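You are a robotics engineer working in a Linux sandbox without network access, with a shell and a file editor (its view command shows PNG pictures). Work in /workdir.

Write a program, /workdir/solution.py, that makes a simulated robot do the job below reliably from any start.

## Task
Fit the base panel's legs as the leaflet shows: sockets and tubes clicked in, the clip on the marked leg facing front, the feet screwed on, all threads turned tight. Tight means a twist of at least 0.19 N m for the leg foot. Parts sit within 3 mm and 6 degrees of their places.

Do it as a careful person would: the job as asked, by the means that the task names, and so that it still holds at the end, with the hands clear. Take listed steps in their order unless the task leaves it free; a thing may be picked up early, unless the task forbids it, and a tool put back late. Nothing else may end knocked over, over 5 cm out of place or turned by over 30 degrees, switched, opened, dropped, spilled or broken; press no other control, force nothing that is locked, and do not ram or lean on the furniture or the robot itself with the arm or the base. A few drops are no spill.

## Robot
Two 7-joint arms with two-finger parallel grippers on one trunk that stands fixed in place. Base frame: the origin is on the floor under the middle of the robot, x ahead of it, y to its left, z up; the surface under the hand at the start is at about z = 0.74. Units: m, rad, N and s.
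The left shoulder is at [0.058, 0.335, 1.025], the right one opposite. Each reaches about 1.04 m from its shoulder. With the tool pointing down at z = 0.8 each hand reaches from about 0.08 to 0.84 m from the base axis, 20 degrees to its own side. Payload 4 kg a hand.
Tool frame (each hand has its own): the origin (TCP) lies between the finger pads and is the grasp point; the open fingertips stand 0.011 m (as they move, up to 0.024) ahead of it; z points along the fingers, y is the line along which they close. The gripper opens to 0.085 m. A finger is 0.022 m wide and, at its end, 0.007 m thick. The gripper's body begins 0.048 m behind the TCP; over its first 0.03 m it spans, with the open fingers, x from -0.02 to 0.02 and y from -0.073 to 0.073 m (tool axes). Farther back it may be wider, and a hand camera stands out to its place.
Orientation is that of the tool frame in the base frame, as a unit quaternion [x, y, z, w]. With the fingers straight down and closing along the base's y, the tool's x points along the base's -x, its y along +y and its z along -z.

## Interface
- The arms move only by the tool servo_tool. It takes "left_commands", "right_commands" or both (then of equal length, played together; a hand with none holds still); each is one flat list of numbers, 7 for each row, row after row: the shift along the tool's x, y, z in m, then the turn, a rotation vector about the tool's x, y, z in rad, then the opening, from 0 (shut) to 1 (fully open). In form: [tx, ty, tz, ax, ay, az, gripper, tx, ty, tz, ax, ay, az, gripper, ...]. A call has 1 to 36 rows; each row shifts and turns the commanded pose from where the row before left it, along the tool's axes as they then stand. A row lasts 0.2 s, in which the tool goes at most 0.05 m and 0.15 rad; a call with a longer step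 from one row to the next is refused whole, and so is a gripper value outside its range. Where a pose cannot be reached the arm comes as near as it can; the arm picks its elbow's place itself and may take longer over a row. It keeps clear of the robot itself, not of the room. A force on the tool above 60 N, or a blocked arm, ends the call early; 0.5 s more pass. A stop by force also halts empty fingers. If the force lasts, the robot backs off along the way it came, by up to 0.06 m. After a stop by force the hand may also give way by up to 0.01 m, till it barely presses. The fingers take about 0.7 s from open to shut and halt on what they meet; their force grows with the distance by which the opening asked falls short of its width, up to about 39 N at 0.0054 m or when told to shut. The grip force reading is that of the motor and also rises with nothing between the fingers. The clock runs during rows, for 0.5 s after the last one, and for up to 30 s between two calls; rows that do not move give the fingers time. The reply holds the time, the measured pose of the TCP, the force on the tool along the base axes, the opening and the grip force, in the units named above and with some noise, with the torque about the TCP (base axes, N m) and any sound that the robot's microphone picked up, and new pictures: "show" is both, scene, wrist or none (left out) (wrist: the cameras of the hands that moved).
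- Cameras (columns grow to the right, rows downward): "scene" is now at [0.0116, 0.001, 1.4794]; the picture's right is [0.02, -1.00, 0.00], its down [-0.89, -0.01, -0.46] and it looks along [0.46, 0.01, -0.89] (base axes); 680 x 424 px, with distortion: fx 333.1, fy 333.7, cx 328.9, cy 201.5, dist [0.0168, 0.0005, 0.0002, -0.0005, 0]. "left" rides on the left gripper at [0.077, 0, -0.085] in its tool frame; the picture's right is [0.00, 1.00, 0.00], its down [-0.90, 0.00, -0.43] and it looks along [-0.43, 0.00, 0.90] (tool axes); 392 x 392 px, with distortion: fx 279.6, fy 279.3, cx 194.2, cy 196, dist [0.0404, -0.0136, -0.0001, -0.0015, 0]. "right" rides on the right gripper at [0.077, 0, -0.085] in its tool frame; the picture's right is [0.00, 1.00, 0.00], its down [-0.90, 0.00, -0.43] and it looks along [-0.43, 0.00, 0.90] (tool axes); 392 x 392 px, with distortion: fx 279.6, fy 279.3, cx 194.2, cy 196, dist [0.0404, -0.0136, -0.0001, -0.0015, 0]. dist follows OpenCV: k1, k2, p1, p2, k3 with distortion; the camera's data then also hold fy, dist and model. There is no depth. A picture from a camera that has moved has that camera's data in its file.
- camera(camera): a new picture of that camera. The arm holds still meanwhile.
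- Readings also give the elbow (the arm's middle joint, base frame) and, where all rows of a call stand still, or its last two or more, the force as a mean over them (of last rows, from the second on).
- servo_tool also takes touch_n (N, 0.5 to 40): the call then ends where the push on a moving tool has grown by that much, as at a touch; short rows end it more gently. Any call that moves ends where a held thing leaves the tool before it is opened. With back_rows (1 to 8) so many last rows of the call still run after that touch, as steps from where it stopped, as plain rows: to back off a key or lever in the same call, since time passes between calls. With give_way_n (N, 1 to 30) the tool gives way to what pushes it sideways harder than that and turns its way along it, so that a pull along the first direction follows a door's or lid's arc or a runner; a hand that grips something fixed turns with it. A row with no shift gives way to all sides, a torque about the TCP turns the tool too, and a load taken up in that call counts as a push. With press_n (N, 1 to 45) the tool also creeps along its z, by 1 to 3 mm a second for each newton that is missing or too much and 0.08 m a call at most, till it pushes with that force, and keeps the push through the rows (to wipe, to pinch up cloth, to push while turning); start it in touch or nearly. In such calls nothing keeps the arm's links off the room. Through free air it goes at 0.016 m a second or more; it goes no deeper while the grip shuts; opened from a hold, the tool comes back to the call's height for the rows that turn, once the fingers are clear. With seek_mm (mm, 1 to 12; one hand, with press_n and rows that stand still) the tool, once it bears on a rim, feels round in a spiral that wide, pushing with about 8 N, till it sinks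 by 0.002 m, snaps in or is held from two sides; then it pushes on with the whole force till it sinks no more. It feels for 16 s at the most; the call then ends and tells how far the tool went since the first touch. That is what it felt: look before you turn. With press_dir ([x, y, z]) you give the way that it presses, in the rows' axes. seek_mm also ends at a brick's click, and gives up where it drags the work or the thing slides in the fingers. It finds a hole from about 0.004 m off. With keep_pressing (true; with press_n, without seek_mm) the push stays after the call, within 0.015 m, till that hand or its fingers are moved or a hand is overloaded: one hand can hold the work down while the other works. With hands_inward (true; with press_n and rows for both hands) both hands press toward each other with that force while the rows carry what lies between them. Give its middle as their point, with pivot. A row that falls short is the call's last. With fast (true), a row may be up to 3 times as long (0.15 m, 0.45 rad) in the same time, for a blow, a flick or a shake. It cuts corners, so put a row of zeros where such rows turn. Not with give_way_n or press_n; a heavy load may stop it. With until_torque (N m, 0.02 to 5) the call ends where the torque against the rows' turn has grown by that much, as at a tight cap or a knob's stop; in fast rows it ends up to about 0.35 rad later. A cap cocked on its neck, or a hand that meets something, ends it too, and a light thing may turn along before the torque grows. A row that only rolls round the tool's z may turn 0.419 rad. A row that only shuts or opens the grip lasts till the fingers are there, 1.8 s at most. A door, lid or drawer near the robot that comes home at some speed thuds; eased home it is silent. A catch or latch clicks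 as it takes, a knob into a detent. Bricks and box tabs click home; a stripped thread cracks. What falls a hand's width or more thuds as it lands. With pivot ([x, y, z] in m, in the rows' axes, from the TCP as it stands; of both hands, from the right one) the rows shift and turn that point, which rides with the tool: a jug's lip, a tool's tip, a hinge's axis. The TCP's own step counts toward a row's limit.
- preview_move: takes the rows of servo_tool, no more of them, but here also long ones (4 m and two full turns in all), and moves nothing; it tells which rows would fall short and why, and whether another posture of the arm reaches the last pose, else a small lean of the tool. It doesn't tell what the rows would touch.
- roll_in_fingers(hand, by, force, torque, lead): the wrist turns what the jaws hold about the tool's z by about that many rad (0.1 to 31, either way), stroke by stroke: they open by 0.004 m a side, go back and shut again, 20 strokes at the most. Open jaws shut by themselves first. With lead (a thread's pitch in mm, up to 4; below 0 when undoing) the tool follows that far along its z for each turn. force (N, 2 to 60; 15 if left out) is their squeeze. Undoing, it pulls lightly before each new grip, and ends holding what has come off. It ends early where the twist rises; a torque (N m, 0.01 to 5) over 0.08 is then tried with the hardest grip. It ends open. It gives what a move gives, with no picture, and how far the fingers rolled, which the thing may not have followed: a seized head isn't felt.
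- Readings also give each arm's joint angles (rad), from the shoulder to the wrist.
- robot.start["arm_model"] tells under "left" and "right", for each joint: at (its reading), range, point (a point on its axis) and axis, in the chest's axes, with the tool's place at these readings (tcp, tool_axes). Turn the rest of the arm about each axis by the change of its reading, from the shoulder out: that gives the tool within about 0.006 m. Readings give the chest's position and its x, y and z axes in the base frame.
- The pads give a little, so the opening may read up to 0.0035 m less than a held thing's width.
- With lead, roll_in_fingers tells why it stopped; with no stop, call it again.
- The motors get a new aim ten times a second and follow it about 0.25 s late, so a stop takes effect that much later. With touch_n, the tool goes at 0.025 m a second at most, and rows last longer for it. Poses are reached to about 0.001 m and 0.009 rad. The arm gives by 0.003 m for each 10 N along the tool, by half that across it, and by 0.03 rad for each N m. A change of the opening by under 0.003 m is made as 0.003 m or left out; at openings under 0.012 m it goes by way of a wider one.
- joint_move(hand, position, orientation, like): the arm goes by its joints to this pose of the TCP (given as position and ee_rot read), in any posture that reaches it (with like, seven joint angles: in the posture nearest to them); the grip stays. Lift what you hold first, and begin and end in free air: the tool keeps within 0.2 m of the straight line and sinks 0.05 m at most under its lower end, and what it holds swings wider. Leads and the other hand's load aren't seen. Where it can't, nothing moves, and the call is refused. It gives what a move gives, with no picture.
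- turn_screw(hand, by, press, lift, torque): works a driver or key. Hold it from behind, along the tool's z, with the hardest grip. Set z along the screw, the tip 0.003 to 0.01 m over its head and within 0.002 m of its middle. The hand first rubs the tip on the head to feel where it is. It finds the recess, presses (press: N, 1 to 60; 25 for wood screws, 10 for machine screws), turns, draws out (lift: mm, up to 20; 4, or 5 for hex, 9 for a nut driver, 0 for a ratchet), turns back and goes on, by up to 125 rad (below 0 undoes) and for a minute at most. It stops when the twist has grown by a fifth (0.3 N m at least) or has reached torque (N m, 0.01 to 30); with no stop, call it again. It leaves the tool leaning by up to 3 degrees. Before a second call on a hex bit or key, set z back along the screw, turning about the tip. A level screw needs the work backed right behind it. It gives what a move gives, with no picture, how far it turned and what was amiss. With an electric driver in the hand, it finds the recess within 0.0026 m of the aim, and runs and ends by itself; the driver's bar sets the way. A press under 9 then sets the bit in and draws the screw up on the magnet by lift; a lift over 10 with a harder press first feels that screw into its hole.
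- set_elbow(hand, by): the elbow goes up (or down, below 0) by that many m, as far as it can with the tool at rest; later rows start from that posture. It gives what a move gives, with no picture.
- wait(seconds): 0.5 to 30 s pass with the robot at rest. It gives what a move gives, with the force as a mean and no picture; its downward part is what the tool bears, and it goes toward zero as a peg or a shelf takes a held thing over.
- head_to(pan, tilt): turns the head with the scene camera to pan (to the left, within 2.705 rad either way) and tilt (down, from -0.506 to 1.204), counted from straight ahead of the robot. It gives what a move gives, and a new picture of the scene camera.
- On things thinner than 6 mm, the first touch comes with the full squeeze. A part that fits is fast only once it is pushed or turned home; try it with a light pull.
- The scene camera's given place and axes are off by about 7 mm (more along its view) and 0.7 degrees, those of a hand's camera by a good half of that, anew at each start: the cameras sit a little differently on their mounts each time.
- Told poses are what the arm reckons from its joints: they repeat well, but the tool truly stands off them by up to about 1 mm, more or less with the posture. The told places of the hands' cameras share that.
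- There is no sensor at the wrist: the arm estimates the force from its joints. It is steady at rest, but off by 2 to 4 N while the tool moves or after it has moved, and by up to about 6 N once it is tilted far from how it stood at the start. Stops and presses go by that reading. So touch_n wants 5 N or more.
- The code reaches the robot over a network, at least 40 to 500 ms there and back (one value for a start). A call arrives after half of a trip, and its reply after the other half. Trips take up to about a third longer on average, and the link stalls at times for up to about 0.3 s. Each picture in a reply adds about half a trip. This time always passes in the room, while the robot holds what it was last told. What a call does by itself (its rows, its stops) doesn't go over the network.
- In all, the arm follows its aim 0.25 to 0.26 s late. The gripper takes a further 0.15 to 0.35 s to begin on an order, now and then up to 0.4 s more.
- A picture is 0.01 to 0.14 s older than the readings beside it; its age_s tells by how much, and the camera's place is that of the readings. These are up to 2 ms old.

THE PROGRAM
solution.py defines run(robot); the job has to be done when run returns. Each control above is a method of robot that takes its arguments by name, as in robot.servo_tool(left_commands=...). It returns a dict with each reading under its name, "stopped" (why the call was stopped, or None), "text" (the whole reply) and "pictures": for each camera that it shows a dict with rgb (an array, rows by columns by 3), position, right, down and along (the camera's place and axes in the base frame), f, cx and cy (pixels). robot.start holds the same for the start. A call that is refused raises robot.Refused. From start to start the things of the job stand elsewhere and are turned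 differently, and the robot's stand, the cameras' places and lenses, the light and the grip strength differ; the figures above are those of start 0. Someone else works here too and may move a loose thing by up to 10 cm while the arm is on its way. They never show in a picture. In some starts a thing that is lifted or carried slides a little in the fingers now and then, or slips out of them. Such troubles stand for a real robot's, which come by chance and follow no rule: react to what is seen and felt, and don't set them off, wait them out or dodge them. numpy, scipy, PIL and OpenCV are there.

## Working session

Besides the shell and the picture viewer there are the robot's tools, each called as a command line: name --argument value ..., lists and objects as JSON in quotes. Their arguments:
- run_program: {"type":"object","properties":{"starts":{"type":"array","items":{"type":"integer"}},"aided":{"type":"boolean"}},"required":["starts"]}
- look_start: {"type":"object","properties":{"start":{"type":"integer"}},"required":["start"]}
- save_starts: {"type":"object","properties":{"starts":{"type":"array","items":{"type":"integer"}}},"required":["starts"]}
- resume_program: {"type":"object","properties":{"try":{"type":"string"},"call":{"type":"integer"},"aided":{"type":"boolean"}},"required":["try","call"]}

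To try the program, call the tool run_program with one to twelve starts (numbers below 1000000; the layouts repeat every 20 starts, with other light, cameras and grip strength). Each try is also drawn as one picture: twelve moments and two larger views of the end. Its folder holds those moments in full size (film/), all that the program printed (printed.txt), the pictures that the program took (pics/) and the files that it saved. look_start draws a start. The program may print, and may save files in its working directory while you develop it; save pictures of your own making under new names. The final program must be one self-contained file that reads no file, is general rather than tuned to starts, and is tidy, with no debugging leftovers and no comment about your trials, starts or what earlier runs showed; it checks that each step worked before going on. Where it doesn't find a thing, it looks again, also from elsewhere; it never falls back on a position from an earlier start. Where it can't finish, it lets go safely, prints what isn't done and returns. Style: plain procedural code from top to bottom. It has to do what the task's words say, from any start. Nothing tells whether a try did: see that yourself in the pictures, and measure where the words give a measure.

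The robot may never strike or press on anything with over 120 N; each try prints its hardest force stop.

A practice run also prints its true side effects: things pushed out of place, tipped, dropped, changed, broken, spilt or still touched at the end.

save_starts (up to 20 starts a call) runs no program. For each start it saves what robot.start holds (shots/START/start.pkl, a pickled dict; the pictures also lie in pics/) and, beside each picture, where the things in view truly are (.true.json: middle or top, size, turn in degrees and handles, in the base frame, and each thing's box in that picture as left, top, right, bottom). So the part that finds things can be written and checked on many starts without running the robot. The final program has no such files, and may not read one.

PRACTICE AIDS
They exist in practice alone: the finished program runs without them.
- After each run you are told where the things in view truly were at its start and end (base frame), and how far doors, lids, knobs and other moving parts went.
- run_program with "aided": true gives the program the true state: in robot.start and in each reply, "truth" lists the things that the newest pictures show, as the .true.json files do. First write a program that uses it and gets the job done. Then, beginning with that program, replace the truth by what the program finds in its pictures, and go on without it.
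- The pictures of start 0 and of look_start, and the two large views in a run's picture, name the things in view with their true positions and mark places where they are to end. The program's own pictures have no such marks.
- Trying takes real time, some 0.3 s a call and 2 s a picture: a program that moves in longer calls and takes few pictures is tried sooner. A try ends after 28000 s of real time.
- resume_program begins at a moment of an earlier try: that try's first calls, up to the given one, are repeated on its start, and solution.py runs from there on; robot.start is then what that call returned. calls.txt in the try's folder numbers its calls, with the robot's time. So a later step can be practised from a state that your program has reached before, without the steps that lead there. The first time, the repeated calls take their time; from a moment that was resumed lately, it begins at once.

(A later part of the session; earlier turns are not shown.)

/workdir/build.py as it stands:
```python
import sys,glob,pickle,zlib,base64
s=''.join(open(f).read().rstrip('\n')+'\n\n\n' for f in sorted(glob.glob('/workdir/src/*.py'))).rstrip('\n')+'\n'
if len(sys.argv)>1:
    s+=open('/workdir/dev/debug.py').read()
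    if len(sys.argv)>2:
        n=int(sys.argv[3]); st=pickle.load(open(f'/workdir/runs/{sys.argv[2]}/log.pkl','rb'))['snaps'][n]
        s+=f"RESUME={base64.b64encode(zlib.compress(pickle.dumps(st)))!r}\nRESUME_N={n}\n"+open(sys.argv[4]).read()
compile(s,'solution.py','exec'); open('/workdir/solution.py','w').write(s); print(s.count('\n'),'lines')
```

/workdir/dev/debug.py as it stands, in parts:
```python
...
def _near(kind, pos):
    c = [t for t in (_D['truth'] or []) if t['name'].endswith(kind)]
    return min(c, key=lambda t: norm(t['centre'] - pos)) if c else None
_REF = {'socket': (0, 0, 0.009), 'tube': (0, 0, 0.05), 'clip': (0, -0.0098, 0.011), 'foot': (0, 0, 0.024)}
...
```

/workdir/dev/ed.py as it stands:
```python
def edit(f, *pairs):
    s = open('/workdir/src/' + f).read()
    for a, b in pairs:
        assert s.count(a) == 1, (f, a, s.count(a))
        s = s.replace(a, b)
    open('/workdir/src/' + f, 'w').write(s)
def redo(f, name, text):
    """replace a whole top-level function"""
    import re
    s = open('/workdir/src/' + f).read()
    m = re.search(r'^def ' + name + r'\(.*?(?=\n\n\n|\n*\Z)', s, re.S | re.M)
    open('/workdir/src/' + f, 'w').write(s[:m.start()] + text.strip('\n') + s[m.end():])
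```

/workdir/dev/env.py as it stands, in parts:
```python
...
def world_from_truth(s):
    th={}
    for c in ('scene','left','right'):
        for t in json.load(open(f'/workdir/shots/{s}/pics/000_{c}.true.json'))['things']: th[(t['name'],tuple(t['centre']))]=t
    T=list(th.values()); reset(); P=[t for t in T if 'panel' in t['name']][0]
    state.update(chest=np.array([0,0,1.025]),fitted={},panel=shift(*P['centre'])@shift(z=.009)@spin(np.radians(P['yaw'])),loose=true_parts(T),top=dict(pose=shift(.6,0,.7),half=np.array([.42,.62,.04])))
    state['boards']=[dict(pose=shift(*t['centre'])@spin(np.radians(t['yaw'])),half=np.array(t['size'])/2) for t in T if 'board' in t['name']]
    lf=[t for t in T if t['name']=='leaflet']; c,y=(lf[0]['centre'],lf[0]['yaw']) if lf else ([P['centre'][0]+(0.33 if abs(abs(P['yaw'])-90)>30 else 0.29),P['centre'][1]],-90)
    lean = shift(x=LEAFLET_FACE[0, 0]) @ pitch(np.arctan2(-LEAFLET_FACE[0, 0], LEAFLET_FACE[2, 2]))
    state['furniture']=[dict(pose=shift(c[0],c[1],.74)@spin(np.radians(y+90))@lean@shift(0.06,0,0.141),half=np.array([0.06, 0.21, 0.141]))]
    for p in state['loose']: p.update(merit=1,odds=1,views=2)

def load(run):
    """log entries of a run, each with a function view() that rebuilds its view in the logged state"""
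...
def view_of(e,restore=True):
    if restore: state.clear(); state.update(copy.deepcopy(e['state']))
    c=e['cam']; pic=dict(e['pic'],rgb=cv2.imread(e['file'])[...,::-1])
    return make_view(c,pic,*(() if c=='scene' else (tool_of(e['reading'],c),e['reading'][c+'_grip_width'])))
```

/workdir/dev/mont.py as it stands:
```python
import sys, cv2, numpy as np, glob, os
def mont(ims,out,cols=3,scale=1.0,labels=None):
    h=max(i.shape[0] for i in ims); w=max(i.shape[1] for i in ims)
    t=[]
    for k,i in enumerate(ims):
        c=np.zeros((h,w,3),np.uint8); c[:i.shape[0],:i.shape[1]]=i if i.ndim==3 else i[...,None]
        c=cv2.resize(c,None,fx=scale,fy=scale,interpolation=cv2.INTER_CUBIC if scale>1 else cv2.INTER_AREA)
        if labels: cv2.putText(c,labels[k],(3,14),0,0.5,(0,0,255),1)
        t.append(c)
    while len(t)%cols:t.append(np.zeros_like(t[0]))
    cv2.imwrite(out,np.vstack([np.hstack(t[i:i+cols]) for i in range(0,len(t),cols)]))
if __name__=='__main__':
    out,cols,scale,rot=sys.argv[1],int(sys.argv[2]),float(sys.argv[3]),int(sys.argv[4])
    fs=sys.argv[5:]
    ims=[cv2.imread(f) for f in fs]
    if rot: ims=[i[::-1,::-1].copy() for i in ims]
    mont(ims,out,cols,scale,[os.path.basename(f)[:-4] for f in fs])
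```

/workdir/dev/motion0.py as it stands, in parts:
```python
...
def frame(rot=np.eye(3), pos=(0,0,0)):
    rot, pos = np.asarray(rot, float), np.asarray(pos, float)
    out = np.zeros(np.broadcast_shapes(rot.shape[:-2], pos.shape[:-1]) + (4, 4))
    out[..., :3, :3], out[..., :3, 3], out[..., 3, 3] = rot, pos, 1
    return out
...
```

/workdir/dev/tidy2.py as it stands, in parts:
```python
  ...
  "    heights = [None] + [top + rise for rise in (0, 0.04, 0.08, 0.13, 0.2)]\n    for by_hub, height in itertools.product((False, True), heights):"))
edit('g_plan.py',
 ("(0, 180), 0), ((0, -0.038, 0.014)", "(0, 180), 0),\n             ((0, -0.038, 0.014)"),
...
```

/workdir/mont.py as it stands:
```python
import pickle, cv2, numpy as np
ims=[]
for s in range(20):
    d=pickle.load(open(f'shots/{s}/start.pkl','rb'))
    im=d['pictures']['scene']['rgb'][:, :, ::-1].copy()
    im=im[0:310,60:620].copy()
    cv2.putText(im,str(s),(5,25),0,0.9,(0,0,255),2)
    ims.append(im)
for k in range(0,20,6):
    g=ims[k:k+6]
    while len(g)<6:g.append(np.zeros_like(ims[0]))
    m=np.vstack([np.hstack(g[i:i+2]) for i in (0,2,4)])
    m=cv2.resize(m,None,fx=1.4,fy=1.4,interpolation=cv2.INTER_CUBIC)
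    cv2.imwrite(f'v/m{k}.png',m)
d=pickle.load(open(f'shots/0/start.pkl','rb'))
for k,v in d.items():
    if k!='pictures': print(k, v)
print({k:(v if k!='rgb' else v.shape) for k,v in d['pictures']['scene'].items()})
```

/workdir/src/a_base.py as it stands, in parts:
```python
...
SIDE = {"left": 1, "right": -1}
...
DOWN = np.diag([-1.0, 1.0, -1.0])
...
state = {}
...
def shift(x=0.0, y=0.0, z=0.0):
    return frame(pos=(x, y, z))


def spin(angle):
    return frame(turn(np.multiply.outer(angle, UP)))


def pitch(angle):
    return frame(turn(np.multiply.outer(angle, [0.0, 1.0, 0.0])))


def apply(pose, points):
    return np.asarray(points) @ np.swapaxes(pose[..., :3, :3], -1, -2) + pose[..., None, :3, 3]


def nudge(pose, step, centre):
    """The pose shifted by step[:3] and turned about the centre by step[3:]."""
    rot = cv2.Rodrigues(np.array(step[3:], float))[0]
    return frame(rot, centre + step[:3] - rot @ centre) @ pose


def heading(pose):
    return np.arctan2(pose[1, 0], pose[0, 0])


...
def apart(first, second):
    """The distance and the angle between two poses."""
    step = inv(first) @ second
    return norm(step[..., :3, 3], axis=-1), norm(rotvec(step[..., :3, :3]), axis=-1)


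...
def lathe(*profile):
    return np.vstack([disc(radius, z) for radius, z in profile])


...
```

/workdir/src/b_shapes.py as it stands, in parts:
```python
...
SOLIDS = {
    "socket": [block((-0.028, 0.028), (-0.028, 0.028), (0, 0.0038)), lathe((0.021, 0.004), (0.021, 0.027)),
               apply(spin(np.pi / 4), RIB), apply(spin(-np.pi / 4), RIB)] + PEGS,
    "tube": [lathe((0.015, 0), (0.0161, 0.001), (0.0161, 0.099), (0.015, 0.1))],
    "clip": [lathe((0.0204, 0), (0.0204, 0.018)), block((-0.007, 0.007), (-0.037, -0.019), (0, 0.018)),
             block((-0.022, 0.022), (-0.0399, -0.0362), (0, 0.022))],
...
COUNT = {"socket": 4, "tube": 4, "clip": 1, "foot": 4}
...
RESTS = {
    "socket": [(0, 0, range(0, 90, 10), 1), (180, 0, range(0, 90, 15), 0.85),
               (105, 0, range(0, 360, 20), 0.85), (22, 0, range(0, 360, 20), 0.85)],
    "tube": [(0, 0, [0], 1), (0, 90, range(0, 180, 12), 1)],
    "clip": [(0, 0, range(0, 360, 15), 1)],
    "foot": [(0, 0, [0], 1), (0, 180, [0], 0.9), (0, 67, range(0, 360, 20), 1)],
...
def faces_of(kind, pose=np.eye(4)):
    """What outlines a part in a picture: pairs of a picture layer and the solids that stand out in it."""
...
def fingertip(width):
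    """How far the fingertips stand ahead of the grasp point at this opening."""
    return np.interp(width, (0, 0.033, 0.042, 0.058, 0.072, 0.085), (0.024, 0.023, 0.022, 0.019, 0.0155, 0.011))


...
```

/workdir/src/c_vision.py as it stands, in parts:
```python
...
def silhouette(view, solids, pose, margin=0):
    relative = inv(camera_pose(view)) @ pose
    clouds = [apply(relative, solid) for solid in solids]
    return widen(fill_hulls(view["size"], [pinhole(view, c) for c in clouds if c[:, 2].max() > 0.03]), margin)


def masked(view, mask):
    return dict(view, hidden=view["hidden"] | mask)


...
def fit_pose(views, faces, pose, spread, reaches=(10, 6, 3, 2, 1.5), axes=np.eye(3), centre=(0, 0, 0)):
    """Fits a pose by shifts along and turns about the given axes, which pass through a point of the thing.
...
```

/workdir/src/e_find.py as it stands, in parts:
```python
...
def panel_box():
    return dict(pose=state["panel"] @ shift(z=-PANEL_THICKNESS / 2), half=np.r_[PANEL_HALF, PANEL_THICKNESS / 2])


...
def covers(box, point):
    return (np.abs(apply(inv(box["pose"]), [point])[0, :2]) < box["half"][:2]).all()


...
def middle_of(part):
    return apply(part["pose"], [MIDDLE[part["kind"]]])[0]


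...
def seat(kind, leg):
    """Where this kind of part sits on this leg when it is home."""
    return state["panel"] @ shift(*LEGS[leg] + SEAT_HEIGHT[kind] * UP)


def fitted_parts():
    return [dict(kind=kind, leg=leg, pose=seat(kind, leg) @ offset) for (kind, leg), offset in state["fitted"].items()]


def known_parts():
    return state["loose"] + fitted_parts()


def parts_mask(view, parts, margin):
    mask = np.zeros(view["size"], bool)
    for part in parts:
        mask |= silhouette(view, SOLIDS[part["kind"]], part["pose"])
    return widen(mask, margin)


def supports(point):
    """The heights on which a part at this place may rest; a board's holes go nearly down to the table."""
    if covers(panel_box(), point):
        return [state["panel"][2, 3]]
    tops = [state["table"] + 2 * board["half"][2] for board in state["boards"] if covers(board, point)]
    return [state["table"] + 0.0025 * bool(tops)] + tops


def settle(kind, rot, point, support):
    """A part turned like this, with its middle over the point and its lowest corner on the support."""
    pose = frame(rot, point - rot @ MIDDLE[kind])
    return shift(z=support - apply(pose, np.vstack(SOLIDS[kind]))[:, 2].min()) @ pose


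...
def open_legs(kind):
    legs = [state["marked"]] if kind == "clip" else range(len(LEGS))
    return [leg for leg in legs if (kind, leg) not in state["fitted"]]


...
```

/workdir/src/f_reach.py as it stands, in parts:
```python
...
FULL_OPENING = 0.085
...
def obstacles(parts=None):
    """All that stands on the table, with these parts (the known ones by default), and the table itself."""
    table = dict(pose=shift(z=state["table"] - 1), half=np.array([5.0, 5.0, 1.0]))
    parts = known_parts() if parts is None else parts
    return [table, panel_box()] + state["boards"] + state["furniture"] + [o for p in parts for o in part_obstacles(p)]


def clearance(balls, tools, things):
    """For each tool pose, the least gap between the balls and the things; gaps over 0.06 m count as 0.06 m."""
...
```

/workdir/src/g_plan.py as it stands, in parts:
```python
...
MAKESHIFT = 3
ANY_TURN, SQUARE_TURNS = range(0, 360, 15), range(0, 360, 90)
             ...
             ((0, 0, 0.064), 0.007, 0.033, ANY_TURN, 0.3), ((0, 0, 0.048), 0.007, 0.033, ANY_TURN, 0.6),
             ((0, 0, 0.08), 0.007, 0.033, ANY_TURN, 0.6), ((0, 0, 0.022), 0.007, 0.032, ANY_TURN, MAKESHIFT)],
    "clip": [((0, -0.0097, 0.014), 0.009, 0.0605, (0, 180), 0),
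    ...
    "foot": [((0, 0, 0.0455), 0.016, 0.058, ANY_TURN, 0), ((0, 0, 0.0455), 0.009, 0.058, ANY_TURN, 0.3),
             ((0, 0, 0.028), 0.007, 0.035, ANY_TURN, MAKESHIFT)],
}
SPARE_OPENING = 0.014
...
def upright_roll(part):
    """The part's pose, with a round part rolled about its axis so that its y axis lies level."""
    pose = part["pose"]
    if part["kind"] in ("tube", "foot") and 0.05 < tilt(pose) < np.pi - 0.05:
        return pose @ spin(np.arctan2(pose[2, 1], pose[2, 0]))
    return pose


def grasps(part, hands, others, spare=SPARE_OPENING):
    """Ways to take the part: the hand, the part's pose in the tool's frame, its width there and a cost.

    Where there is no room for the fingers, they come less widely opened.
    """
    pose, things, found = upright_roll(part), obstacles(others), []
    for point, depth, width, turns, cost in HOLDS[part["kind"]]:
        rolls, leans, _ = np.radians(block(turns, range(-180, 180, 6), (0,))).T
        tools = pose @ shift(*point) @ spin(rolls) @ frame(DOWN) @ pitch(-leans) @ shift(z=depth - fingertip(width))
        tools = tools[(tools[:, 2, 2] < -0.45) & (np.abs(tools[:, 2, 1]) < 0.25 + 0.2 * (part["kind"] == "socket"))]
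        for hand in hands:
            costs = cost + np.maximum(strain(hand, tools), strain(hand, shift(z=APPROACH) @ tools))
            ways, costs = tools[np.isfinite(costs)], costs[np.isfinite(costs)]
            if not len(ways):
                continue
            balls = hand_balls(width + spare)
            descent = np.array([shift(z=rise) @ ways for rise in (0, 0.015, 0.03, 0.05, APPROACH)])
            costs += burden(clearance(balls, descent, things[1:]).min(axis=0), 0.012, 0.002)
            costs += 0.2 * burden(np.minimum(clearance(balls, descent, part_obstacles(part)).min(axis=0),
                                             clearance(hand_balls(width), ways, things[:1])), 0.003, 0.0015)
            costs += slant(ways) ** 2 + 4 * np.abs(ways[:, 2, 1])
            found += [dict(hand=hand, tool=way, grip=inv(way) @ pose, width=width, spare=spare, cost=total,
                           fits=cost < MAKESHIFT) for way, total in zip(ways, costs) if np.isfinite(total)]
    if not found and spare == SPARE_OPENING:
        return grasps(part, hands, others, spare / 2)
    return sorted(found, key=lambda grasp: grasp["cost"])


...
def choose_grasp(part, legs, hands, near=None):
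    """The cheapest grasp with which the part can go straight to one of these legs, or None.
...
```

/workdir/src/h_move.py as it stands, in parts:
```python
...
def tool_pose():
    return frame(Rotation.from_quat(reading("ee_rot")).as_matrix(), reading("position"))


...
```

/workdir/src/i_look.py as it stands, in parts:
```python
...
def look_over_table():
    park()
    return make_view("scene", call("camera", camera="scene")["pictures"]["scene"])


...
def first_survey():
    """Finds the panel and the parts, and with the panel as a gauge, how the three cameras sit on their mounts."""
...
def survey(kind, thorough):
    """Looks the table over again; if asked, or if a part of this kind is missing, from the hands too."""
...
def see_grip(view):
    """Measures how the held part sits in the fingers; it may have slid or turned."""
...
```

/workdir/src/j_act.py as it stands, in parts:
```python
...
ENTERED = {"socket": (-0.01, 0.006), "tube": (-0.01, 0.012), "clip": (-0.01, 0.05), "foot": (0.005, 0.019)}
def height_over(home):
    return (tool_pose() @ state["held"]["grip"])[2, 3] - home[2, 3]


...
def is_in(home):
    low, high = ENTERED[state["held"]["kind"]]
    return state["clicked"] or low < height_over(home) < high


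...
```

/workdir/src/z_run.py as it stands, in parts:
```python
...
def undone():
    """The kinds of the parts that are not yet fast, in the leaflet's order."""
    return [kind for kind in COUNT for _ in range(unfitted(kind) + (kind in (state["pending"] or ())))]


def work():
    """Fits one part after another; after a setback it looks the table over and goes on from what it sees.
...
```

```bash
cd /workdir; python build.py >/dev/null; cat > dev/t_grip.py <<'E'
from env import *
import env
from multiprocessing import Pool
def wide(view, mode):
    held, tool = state["held"], view["tool"]
    kind = held["kind"]
    view = masked(view, parts_mask(view, [part for part in known_parts() if part["kind"] != "clip"], 2))
    pads = np.array([0.0, 0.0, 0.008])
    spread = np.array([0.001, 0.0003, 0.001, 0.005, 0.015, 0.005 if kind == "clip" else 0.05])
    def fit(slip, looseness, reaches):
        start = tool @ nudge(held["grip"], slip, pads)
        return fit_pose([view], faces_of(kind, start), start, spread * (looseness, 1, looseness, 1, looseness, 1),
                        reaches, tool[:3, :3], apply(inv(start) @ tool, [pads])[0])
    slips = np.diag([0.006, 0, 0.008, 0, 0.15, 0.1 * (kind == "socket")])
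    slips = np.unique(np.vstack([slips, -slips]), axis=0)
    far = [np.r_[-held['grip'][:3,2]*d,0,a,0] for d in (-0.015,0,0.015,0.028,0.04) for a in (-0.4,-0.2,0,0.2,0.4)]
    out=[fit(np.zeros(6), 1, (6, 4, 3, 2, 1.5))]+[fit(slip, 5, (10, 8, 6, 4, 3, 2, 1.5)) for slip in list(slips)+far]
    res=[]
    for pose,share,count in out:
        s=silhouette(view,SOLIDS[kind],pose)&~view['hidden']
        res.append((inv(tool)@pose,share,count,(view['dark'][s]-0.5).sum()))
    return res
L=[e for e in load('041_start63') if 'tag' in e]
def job(i):
    e=L[i]; v=view_of(e); true=state['held']['grip'].copy()
    nominal=inv(shift(z=.064)@frame(DOWN)@shift(z=.019-fingertip(.033)))
    state['held']['grip']=nominal; t=time.process_time(); R=wide(v,0); t=time.process_time()-t
    return e['tag'],true,R,t
if __name__=='__main__':
    A=Pool(4).map(job,range(len(L))); pickle.dump(A,open('/tmp/grips.pkl','wb'))
    for tag,true,R,t in A:
        err=lambda r:f"{((r[0]-true)[[0,2],3]*1e3).round(0)} s{r[1]:.2f} c{r[2]:.0f} a{r[3]:.0f}"
        print(tag,f'{t:.1f}s','still',err(R[0]),'|count',err(max(R,key=lambda r:r[2])),'|cs',err(max(R,key=lambda r:r[2]*r[1])),'|area',err(max(R,key=lambda r:r[3])),'|near',err(min(R,key=lambda r:norm((r[0]-true)[:3,3]))))
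E
cd dev; nproc; OPENBLAS_NUM_THREADS=1 python t_grip.py
```

```text
2
(0.064, 0, 0) 0.3s still [ 0. -1.] s0.93 c68 a6161 |count [-0. -1.] s0.92 c83 a6077 |cs [-0. -1.] s0.92 c83 a6077 |area [-0. -0.] s0.83 c61 a6175 |near [-0. -0.] s0.83 c61 a6175
(0.064, 0, 0) 0.3s still [ 0. -2.] s0.97 c62 a6264 |count [-1. -1.] s0.78 c65 a5949 |cs [ 0. -3.] s0.99 c64 a6258 |area [ 0. -2.] s0.97 c62 a6264 |near [-1. -0.] s0.70 c57 a5893
(0.08, 0, 0) 0.3s still [  1. -16.] s0.41 c36 a3124 |count [-0. -1.] s0.93 c92 a4663 |cs [-0. -1.] s0.93 c92 a4663 |area [-0. -1.] s0.92 c91 a4671 |near [-0. -0.] s0.91 c91 a4670
(0.08, 0, 0) 0.3s still [  1. -16.] s0.46 c41 a3300 |count [-0. -2.] s0.97 c90 a4840 |cs [-0. -2.] s0.97 c90 a4840 |area [-0. -1.] s0.96 c90 a4851 |near [-0. -1.] s0.96 c90 a4851
(0.094, 0, 0.007) 0.3s still [  8. -30.] s0.22 c21 a1451 |count [-0. -1.] s0.93 c98 a3739 |cs [-0. -1.] s0.93 c98 a3739 |area [-0. -0.] s0.92 c97 a3748 |near [-0. -0.] s0.92 c97 a3748
(0.094, 0, 0.007) 0.3s still [  7. -30.] s0.20 c17 a1637 |count [-1. -1.] s0.97 c96 a3941 |cs [-1. -1.] s0.97 c96 a3941 |area [-1. -1.] s0.96 c95 a3944 |near [-1. -1.] s0.96 c95 a3944
(0.106, 0, 0) 0.3s still [ -0. -42.] s0.47 c37 a-786 |count [-0.  0.] s0.93 c94 a2850 |cs [-0.  0.] s0.93 c94 a2850 |area [-3. -1.] s0.57 c52 a2878 |near [-0. -0.] s0.92 c92 a2852
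(0.106, 0, 0) 0.3s still [ -0. -42.] s0.62 c48 a-601 |count [-0. -1.] s0.97 c97 a3203 |cs [-0. -1.] s0.97 c97 a3203 |area [-0. -0.] s0.97 c96 a3204 |near [-0. -0.] s0.97 c96 a3204
(0.064, 12, 0) 0.3s still [14.  2.] s0.26 c24 a4503 |count [ 1. -3.] s0.99 c78 a5175 |cs [ 1. -3.] s0.99 c78 a5175 |area [ 1. -3.] s0.99 c78 a5175 |near [-0. -0.] s0.72 c57 a4725
(0.064, 12, 0) 0.3s still [14.  2.] s0.30 c24 a5145 |count [ 1. -3.] s0.98 c79 a5453 |cs [ 1. -3.] s0.98 c79 a5453 |area [ 1. -3.] s0.98 c79 a5456 |near [-1. -0.] s0.82 c65 a5027
(0.064, 25, 0) 0.2s still [26.  6.] s0.00 c0 a984 |count [ 1. -2.] s0.96 c66 a3011 |cs [ 1. -2.] s0.96 c66 a3011 |area [ 1. -2.] s0.96 c66 a3011 |near [ 1. -2.] s0.96 c66 a3011
(0.064, 25, 0) 0.2s still [26.  6.] s0.02 c1 a3118 |count [ 1. -2.] s0.98 c63 a4220 |cs [ 1. -2.] s0.98 c63 a4220 |area [ 1. -2.] s0.98 c63 a4220 |near [ 1. -2.] s0.98 c63 a4220
(0.064, -12, 0) 0.3s still [-11.  -0.] s0.30 c21 a6674 |count [-2.  0.] s0.86 c95 a6659 |cs [-2.  0.] s0.86 c95 a6659 |area [-0. -1.] s0.92 c79 a6934 |near [-1. -1.] s0.80 c76 a6881
(0.064, -12, 0) 0.2s still [-11.   2.] s0.46 c43 a6465 |count [-2. -0.] s0.88 c96 a6762 |cs [-2. -0.] s0.88 c96 a6762 |area [-1. -2.] s0.95 c81 a7009 |near [-2.  0.] s0.88 c95 a6763
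(0.064, -25, 0) 0.3s still [-27.   6.] s0.15 c14 a6344 |count [-1. -0.] s0.89 c110 a7357 |cs [-1. -0.] s0.89 c110 a7357 |area [-1. -0.] s0.89 c110 a7357 |near [-1. -1.] s0.89 c109 a7349
(0.064, -25, 0) 0.3s still [-27.   6.] s0.14 c13 a6383 |count [-1. -1.] s0.84 c103 a7608 |cs [-1. -1.] s0.84 c103 a7608 |area [-2.  0.] s0.72 c91 a7612 |near [-1. -1.] s0.84 c103 a7608
(0.09, 15, 0) 0.2s still [ 24. -23.] s0.01 c1 a-456 |count [ 0. -0.] s0.96 c82 a2375 |cs [ 0. -0.] s0.96 c82 a2375 |area [ 0. -0.] s0.96 c82 a2375 |near [ 0. -0.] s0.96 c82 a2375
(0.09, 15, 0) 0.3s still [ 24. -23.] s0.05 c4 a1083 |count [ 0. -1.] s0.95 c81 a3152 |cs [ 0. -1.] s0.95 c81 a3152 |area [-0. -1.] s0.95 c80 a3155 |near [-0. -1.] s0.95 c80 a3155
(0.09, -15, 0) 0.2s still [-20. -22.] s0.22 c21 a2040 |count [-1. -0.] s0.94 c120 a4804 |cs [-1. -0.] s0.94 c120 a4804 |area [-1. -0.] s0.94 c120 a4805 |near [-1. -0.] s0.94 c119 a4805
(0.09, -15, 0) 0.3s still [-21. -22.] s0.16 c16 a4081 |count [-1. -1.] s0.75 c95 a5237 |cs [-1. -1.] s0.75 c95 a5237 |area [  4. -18.] s0.45 c58 a5632 |near [-1. -1.] s0.75 c95 a5232
(0.1, -6, -0.005) 0.3s still [-13. -36.] s0.29 c28 a-273 |count [ 0. -1.] s0.92 c105 a3459 |cs [ 0. -1.] s0.92 c105 a3459 |area [-2. -1.] s0.64 c68 a3504 |near [ 0. -1.] s0.92 c105 a3459
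(0.1, -6, -0.005) 0.3s still [-13. -35.] s0.28 c27 a-188 |count [ 0. -0.] s0.94 c101 a3811 |cs [ 0. -0.] s0.94 c101 a3811 |area [ 0. -0.] s0.94 c101 a3811 |near [ 0. -1.] s0.93 c100 a3810
(0.075, 35, 0) 0.3s still [43.  2.] s0.00 c0 a-373 |count [4. 1.] s0.94 c55 a2993 |cs [4. 1.] s0.94 c55 a2993 |area [4. 1.] s0.94 c55 a2993 |near [4. 1.] s0.94 c55 a2993
(0.075, 35, 0) 0.2s still [43.  2.] s0.00 c0 a33 |count [23. 17.] s0.42 c32 a2328 |cs [12.  6.] s0.46 c32 a2838 |area [12.  6.] s0.46 c32 a2838 |near [12.  6.] s0.46 c32 a2838
(0.1, 8, 0) 0.3s still [ 14. -35.] s0.34 c30 a-252 |count [-1.  1.] s0.93 c88 a2688 |cs [-1.  1.] s0.93 c88 a2688 |area [-1.  1.] s0.93 c88 a2688 |near [-1. -0.] s0.93 c85 a2680
(0.1, 8, 0) 0.2s still [ 14. -35.] s0.33 c30 a24 |count [-1. -0.] s0.95 c87 a2950 |cs [-1. -1.] s0.96 c87 a2949 |area [-1. -0.] s0.95 c86 a2955 |near [-1. -0.] s0.95 c86 a2955
```

```bash
cd /workdir; rm -rf src_bak5; cp -r src src_bak5; cd dev; cat ed.py; python - <<'E'
from ed import *
redo('i_look.py','see_grip','''def see_grip(view):
    """Measures how the held part sits in the fingers; it may have slid or turned, by a little or by much."""
    held, tool = state["held"], view["tool"]
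    kind = held["kind"]
    view = masked(view, parts_mask(view, [part for part in known_parts() if part["kind"] != "clip"], 2))
    pads = np.array([0.0, 0.0, 0.008])
    spread = np.array([0.001, 0.0003, 0.001, 0.005, 0.015, 0.005 if kind == "clip" else 0.05])

    def fit(slip, looseness=5, reaches=(10, 8, 6, 4, 3, 2, 1.5)):
        start = tool @ nudge(held["grip"], slip, pads)
        return fit_pose([view], faces_of(kind, start), start, spread * (looseness, 1, looseness, 1, looseness, 1),
                        reaches, tool[:3, :3], apply(inv(start) @ tool, [pads])[0])

    slips = np.diag([0.006, 0, 0.008, 0, 0.15, 0.1 * (kind == "socket")])
    still = fit(np.zeros(6), 1, (6, 4, 3, 2, 1.5))
    slid = max(map(fit, np.unique(np.vstack([slips, -slips]), axis=0)), key=lambda found: found[2])
    pose, share, count = slid if slid[2] > 1.2 * still[2] else still
    if share < 0.8:
        drops = np.arange(-0.014, 0.55 * np.vstack(SOLIDS[kind])[:, 2].max(), 0.014)
        slips = [np.r_[-drop * held["grip"][:3, 2], 0, swing, 0] for drop in drops for swing in np.linspace(-0.6, 0.6, 7)]
        far = max(map(fit, slips), key=lambda found: found[1] * found[2])
        if far[1] > 0.7 and far[1] * far[2] > 1.3 * share * count:
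            pose, share, count = far
    if count > 15:
        held["grip"] = inv(tool) @ pose
''')
redo('j_act.py','is_in','''def is_in(home):
    """Whether the held part has clicked, or has gone down far enough and not beside its seat."""
    low, high = ENTERED[state["held"]["kind"]]
    beside = apart(home, tool_pose() @ state["held"]["grip"] @ shift(z=-height_over(home)))[0]
    return state["clicked"] or (low < height_over(home) < high and beside < 0.008)
''')
E
cat > t_edge.py <<'E'
from env import *
from multiprocessing import Pool
def pts(kind): return np.c_[np.vstack(SOLIDS[kind]+([lathe(*[(0.016,z) for z in np.arange(.01,.1,.01)])] if kind=='tube' else [])),np.zeros(len(np.vstack(SOLIDS[kind]))+(9*48 if kind=='tube' else 0))]
def case(i,kind):
    rng=np.random.default_rng(i); world_from_truth(i%20); state['marked']=int(rng.integers(2,4))
    order=list(COUNT); keep=rng.integers(4)
    for k in order[:order.index(kind)+1]:
        for leg in ([state['marked']] if k=='clip' else range(4)):
            if k!=kind or (kind!='clip' and leg!=keep): state['fitted'][k,leg]=np.eye(4)
        state['loose']=[p for p in state['loose'] if p['kind']!=k]
    while True:
        p=state['panel'][:3,3]+np.r_[rng.uniform(-.2,.22),rng.uniform(-.4,.4),0]
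        rests=[r for r in RESTS[kind] if r[:2]!=(0,0) or kind=='clip']+([(180,0,0,0)] if kind=='clip' else [])
        roll,lean,_,_=rests[rng.integers(len(rests))]
        sup=supports(p)[-1]
        pose=settle(kind,Rotation.from_euler('xyz',(roll,lean,rng.uniform(0,360) if rng.random()<.6 else np.degrees(heading(state['panel']))+90*rng.integers(4)+rng.normal(0,6)),degrees=True).as_matrix(),p,sup)
        th=[t for t in obstacles()[1:] if not (abs(t['pose'][2,3]+t['half'][2]-sup)<0.001)]
        gap=clearance(pts(kind),pose[None],th)[0]
        if 0<gap<0.015 and p[0]>0.22 and clearance(pts(kind),pose[None],state['furniture'])[0]>0.03: break
    part=dict(kind=kind,pose=pose,merit=1,odds=1,views=2); state['loose'].append(part)
    return part,gap,sup,(roll,lean)
def job(a):
    part,gap,sup,rest=case(*a); t=time.process_time()
    g=choose_grasp(part,open_legs(part['kind']),list(SIDE))
    return a,None if g is None else round(g['total'],1),round(gap*1e3),round(sup,3),rest,(inv(state['panel'])@np.r_[middle_of(part),1])[:2].round(3),round(time.process_time()-t)
if __name__=='__main__':
    for kind in sys.argv[2:]:
        A=Pool(2).map(job,[(i,kind) for i in range(int(sys.argv[1]))])
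        print(kind,'none',sum(a[1] is None for a in A),'of',len(A),'max cpu',max(a[-1] for a in A))
        for a in A:
            if a[1] is None: print('  ',a)
E
sed -n '/^def is_in/,/^def lower/p' ../src/j_act.py; time OPENBLAS_NUM_THREADS=1 timeout 560 python t_edge.py 40 tube socket foot clip
```

```text
def edit(f, *pairs):
    s = open('/workdir/src/' + f).read()
    for a, b in pairs:
        assert s.count(a) == 1, (f, a, s.count(a))
        s = s.replace(a, b)
    open('/workdir/src/' + f, 'w').write(s)
def redo(f, name, text):
    """replace a whole top-level function"""
    import re
    s = open('/workdir/src/' + f).read()
    m = re.search(r'^def ' + name + r'\(.*?(?=\n\n\n|\n*\Z)', s, re.S | re.M)
    open('/workdir/src/' + f, 'w').write(s[:m.start()] + text.strip('\n') + s[m.end():])
def is_in(home):
    """Whether the held part has clicked, or has gone down far enough and not beside its seat."""
    low, high = ENTERED[state["held"]["kind"]]
    beside = apart(home, tool_pose() @ state["held"]["grip"] @ shift(z=-height_over(home)))[0]
    return state["clicked"] or (low < height_over(home) < high and beside < 0.008)


def lower(home, tool):
tube none 0 of 40 max cpu 6
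socket none 4 of 40 max cpu 6
   ((22, 'socket'), None, 9, 0.74, (105, 0), array([0.357, 0.074]), 1)
   ((30, 'socket'), None, 1, 0.74, (105, 0), array([-0.323,  0.065]), 1)
   ((33, 'socket'), None, 5, 0.74, (180, 0), array([-0.245,  0.12 ]), 1)
   ((39, 'socket'), None, 12, 0.74, (105, 0), array([-0.315,  0.167]), 1)
foot none 5 of 40 max cpu 8
   ((1, 'foot'), None, 8, np.float64(0.758), (0, 67), array([-0.081,  0.132]), 1)
   ((9, 'foot'), None, 10, np.float64(0.758), (0, 67), array([-0.075, -0.086]), 1)
   ((16, 'foot'), None, 7, np.float64(0.758), (0, 67), array([ 0.089, -0.134]), 1)
   ((26, 'foot'), None, 1, np.float64(0.758), (0, 67), array([-0.171, -0.121]), 1)
   ((30, 'foot'), None, 13, np.float64(0.758), (0, 67), array([-0.076, -0.136]), 1)
clip none 4 of 40 max cpu 17
   ((19, 'clip'), None, 10, 0.74, (180, 0), array([ 0.292, -0.234]), 1)
   ((23, 'clip'), None, 11, 0.74, (180, 0), array([0.3  , 0.054]), 1)
   ((31, 'clip'), None, 1, 0.74, (0, 0), array([ 0.161, -0.168]), 1)
   ((37, 'clip'), None, 13, 0.74, (180, 0), array([0.345, 0.078]), 1)
real	3m21.374s
user	6m4.655s
sys	0m1.882s
```

```bash
cd /workdir/dev; python - <<'E'
from ed import *
edit('j_act.py',('''    beside = apart(home, tool_pose() @ state["held"]["grip"] @ shift(z=-height_over(home)))[0]
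''','''    beside = norm((tool_pose() @ state["held"]["grip"] - home)[:2, 3])
'''))
E
cat > t_114.py <<'E'
from env import *
world_from_truth(14); state['panel']=shift(.407,-.081,.758)@spin(np.radians(-93)); state['marked']=0
state['loose']=[p for p in state['loose'] if p['kind'] in('foot','clip')]
empty=min(range(4),key=lambda l:norm(seat('socket',l)[:2,3]-(.324,.059)))
for l in range(4):
    state['fitted']['socket',l]=np.eye(4)
    if l!=empty: state['fitted']['tube',l]=np.eye(4)
base=list(state['loose'])
for y,a in ((.119,-3),(.122,-3),(.125,-3),(.125,-10),(.125,170),(.13,-3),(.135,-3)):
    part=dict(kind='tube',pose=shift(.393,y,.7561)@spin(np.radians(a))@pitch(np.pi/2)@shift(z=-.05),merit=1,odds=1,views=2); state['loose']=base+[part]
    g=choose_grasp(part,[empty],list(SIDE)); print(y,a,len(grasps(part,SIDE,known_parts()[:len(base)]+fitted_parts())),g and (g['total'],g['leg'],g['tool'][2,1].round(2),g['grip'][:3,3]))
E
OPENBLAS_NUM_THREADS=1 python t_114.py
```

```text
0.119 -3 0 None
0.122 -3 0 None
0.125 -3 0 None
0.125 -10 0 None
0.125 170 0 None
0.13 -3 0 None
0.135 -3 41 (np.float64(8.982304455990876), None, np.float64(0.0), array([-0.0191, -0.    ,  0.027 ]))
```

```bash
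cd /workdir/dev; python - <<'E'
from ed import *
edit('g_plan.py',
('''((0, 0, 0.022), 0.007, 0.032, ANY_TURN, MAKESHIFT)],''','''((0, 0, 0.022), 0.007, 0.032, ANY_TURN, MAKESHIFT),
             ((0, 0, 0.05), 0.002, 0.033, ANY_TURN, MAKESHIFT + 2)],'''),
('''             ((0, 0, 0.028), 0.007, 0.035, ANY_TURN, MAKESHIFT)],''','''             ((0, 0, 0.028), 0.007, 0.035, ANY_TURN, MAKESHIFT), ((0, 0, 0.009), 0.006, 0.021, ANY_TURN, MAKESHIFT + 2)],'''),
('''    Where there is no room for the fingers, they come less widely opened.
    """
    pose, things, found = upright_roll(part), obstacles(others), []
''','''    Where there is no room for the fingers, they come less widely opened and may lean far to one side.
    """
    pose, things, found = upright_roll(part), obstacles(others), []
    cramped = spare < SPARE_OPENING
    sideways = 0.55 if cramped else 0.25 + 0.2 * (part["kind"] == "socket")
'''),
('''(np.abs(tools[:, 2, 1]) < 0.25 + 0.2 * (part["kind"] == "socket"))]''','''(np.abs(tools[:, 2, 1]) < sideways)]'''),
('''    if not found and spare == SPARE_OPENING:''','''    if not found and not cramped:'''))
E
time OPENBLAS_NUM_THREADS=1 python t_114.py;  time OPENBLAS_NUM_THREADS=1 timeout 500 python t_edge.py 40 socket foot clip
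```

```text
0.119 -3 9 (np.float64(13.381039058525857), None, np.float64(0.5), array([-0.0497,  0.    ,  0.0262]))
0.122 -3 9 (np.float64(13.38062571324609), None, np.float64(0.5), array([-0.0497,  0.    ,  0.0262]))
0.125 -3 9 (np.float64(13.343367267069416), None, np.float64(0.5), array([-0.0497,  0.    ,  0.0262]))
0.125 -10 11 (np.float64(13.222145616656954), None, np.float64(0.5), array([-0.05 ,  0.   ,  0.021]))
0.125 170 11 (np.float64(13.269220483554845), None, np.float64(0.5), array([ 0.05 , -0.   ,  0.021]))
0.13 -3 25 (np.float64(12.388249426349224), None, np.float64(0.26), array([-0.05 ,  0.   ,  0.021]))
0.135 -3 53 (np.float64(8.982304455990876), None, np.float64(0.0), array([-0.0191, -0.    ,  0.027 ]))
socket none 4 of 40 max cpu 6
   ((22, 'socket'), None, 9, 0.74, (105, 0), array([0.357, 0.074]), 1)
   ((30, 'socket'), None, 1, 0.74, (105, 0), array([-0.323,  0.065]), 1)
   ((33, 'socket'), None, 5, 0.74, (180, 0), array([-0.245,  0.12 ]), 1)
   ((39, 'socket'), None, 12, 0.74, (105, 0), array([-0.315,  0.167]), 1)
foot none 1 of 40 max cpu 11
   ((16, 'foot'), None, 7, np.float64(0.758), (0, 67), array([ 0.089, -0.134]), 2)
clip none 4 of 40 max cpu 16
   ((19, 'clip'), None, 10, 0.74, (180, 0), array([ 0.292, -0.234]), 1)
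   ((23, 'clip'), None, 11, 0.74, (180, 0), array([0.3  , 0.054]), 1)
   ((31, 'clip'), None, 1, 0.74, (0, 0), array([ 0.161, -0.168]), 1)
   ((37, 'clip'), None, 13, 0.74, (180, 0), array([0.345, 0.078]), 1)
real	0m27.117s
user	0m26.768s
sys	0m0.155s

real	2m58.076s
user	5m26.678s
sys	0m2.361s
```

```bash
cd /workdir; cat > dev/r_114.py <<'E'
def resumed():
    state.update(mounts={}, casts={}, panel=None, top=None, marked=None, furniture=[], boards=[], loose=[], fitted={}, pending=None, failed=[], hand=None, held=None, opening=FULL_OPENING, clicked=False)
    first_survey(); look_over_table()
    for kind in ('socket', 'tube'):
        for leg in range(4):
            c = apply(seat(kind, leg), [_REF[kind]])[0]
            if norm(_near(kind, c)['centre'] - c) < 0.006: state['fitted'][kind, leg] = np.eye(4)
    state['loose'] = [p for p in state['loose'] if not covers(panel_box(), middle_of(p))]
    print(sorted(state['fitted']), state['marked'])
    survey('tube', False)
    work()
    for step in (back_off, empty_hand, park):
        with suppress(Setback):
            step()
    print(undone())
E
python build.py d 035_start63 34 dev/r_114.py
```

```text
2142 lines
```

resume_program --try "036_start114" --call 339 --aided true

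```text
start 114: the program ran to its end; ended at 2241 s after 530 calls; force stops 0; side effects: none; picture: runs/042_start114/film.png
truly, at the start (base frame, m): unit base panel middle [0.406, -0.08, 0.749], turned -93.0 degrees; leg clip middle [0.606, 0.335, 0.751], turned 42.0 degrees; leg socket middle [0.337, 0.32, 0.761], turned -103.0 degrees; leg tube middle [0.642, 0.163, 0.756], turned -95.0 degrees; leg foot middle [0.305, -0.361, 0.767], turned -82.0 degrees; leg socket middle [0.317, 0.238, 0.761], turned -103.0 degrees; leg tube middle [0.566, -0.308, 0.79], turned -99.0 degrees; leg foot middle [0.297, -0.519, 0.759], turned -144.0 degrees; leg socket middle [0.419, 0.301, 0.761], turned -103.0 degrees; leg tube middle [0.585, 0.202, 0.79], turned -80.0 degrees; leg foot middle [0.513, -0.386, 0.764], turned -111.0 degrees; leg socket middle [0.4, 0.218, 0.761], turned -103.0 degrees; leg tube middle [0.499, -0.308, 0.79], turned -104.0 degrees; leg foot middle [0.52, -0.529, 0.764], turned 158.0 degrees; leaflet middle [0.726, -0.194, 0.873], turned -93.0 degrees; socket board middle [0.368, 0.269, 0.746], turned -103.0 degrees
truly, at the end (base frame, m): unit base panel middle [0.409, -0.081, 0.749], turned -93.0 degrees; leg clip middle [0.315, 0.059, 0.797], turned -93.0 degrees; leg socket middle [0.492, -0.221, 0.767], turned -93.0 degrees; leg tube middle [0.505, 0.049, 0.813], turned 11.0 degrees; leg foot middle [0.312, -0.212, 0.865], turned 80.0 degrees; leg socket middle [0.312, -0.212, 0.767], turned -93.0 degrees; leg tube middle [0.492, -0.221, 0.813], turned 19.0 degrees; leg foot middle [0.505, 0.049, 0.865], turned -90.0 degrees; leg socket middle [0.505, 0.049, 0.767], turned -93.0 degrees; leg tube middle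 [0.325, 0.058, 0.813], turned -143.0 degrees; leg foot middle [0.492, -0.221, 0.865], turned -177.0 degrees; leg socket middle [0.325, 0.058, 0.767], turned 87.0 degrees; leg tube middle [0.312, -0.212, 0.813], turned -21.0 degrees; leg foot middle [0.325, 0.058, 0.865], turned -17.0 degrees; foot board middle [0.353, -0.397, 0.752], turned -82.0 degrees
[('socket', 0), ('socket', 1), ('socket', 2), ('socket', 3), ('tube', 0)] 2
Setback: the tube stood upside down in its socket.
Setback: the clip is not home.
Setback: the foot has slipped out of the fingers.
Setback: no foot is in sight and in reach.
[]
fitted 13 t 2241.4 calls 564
```

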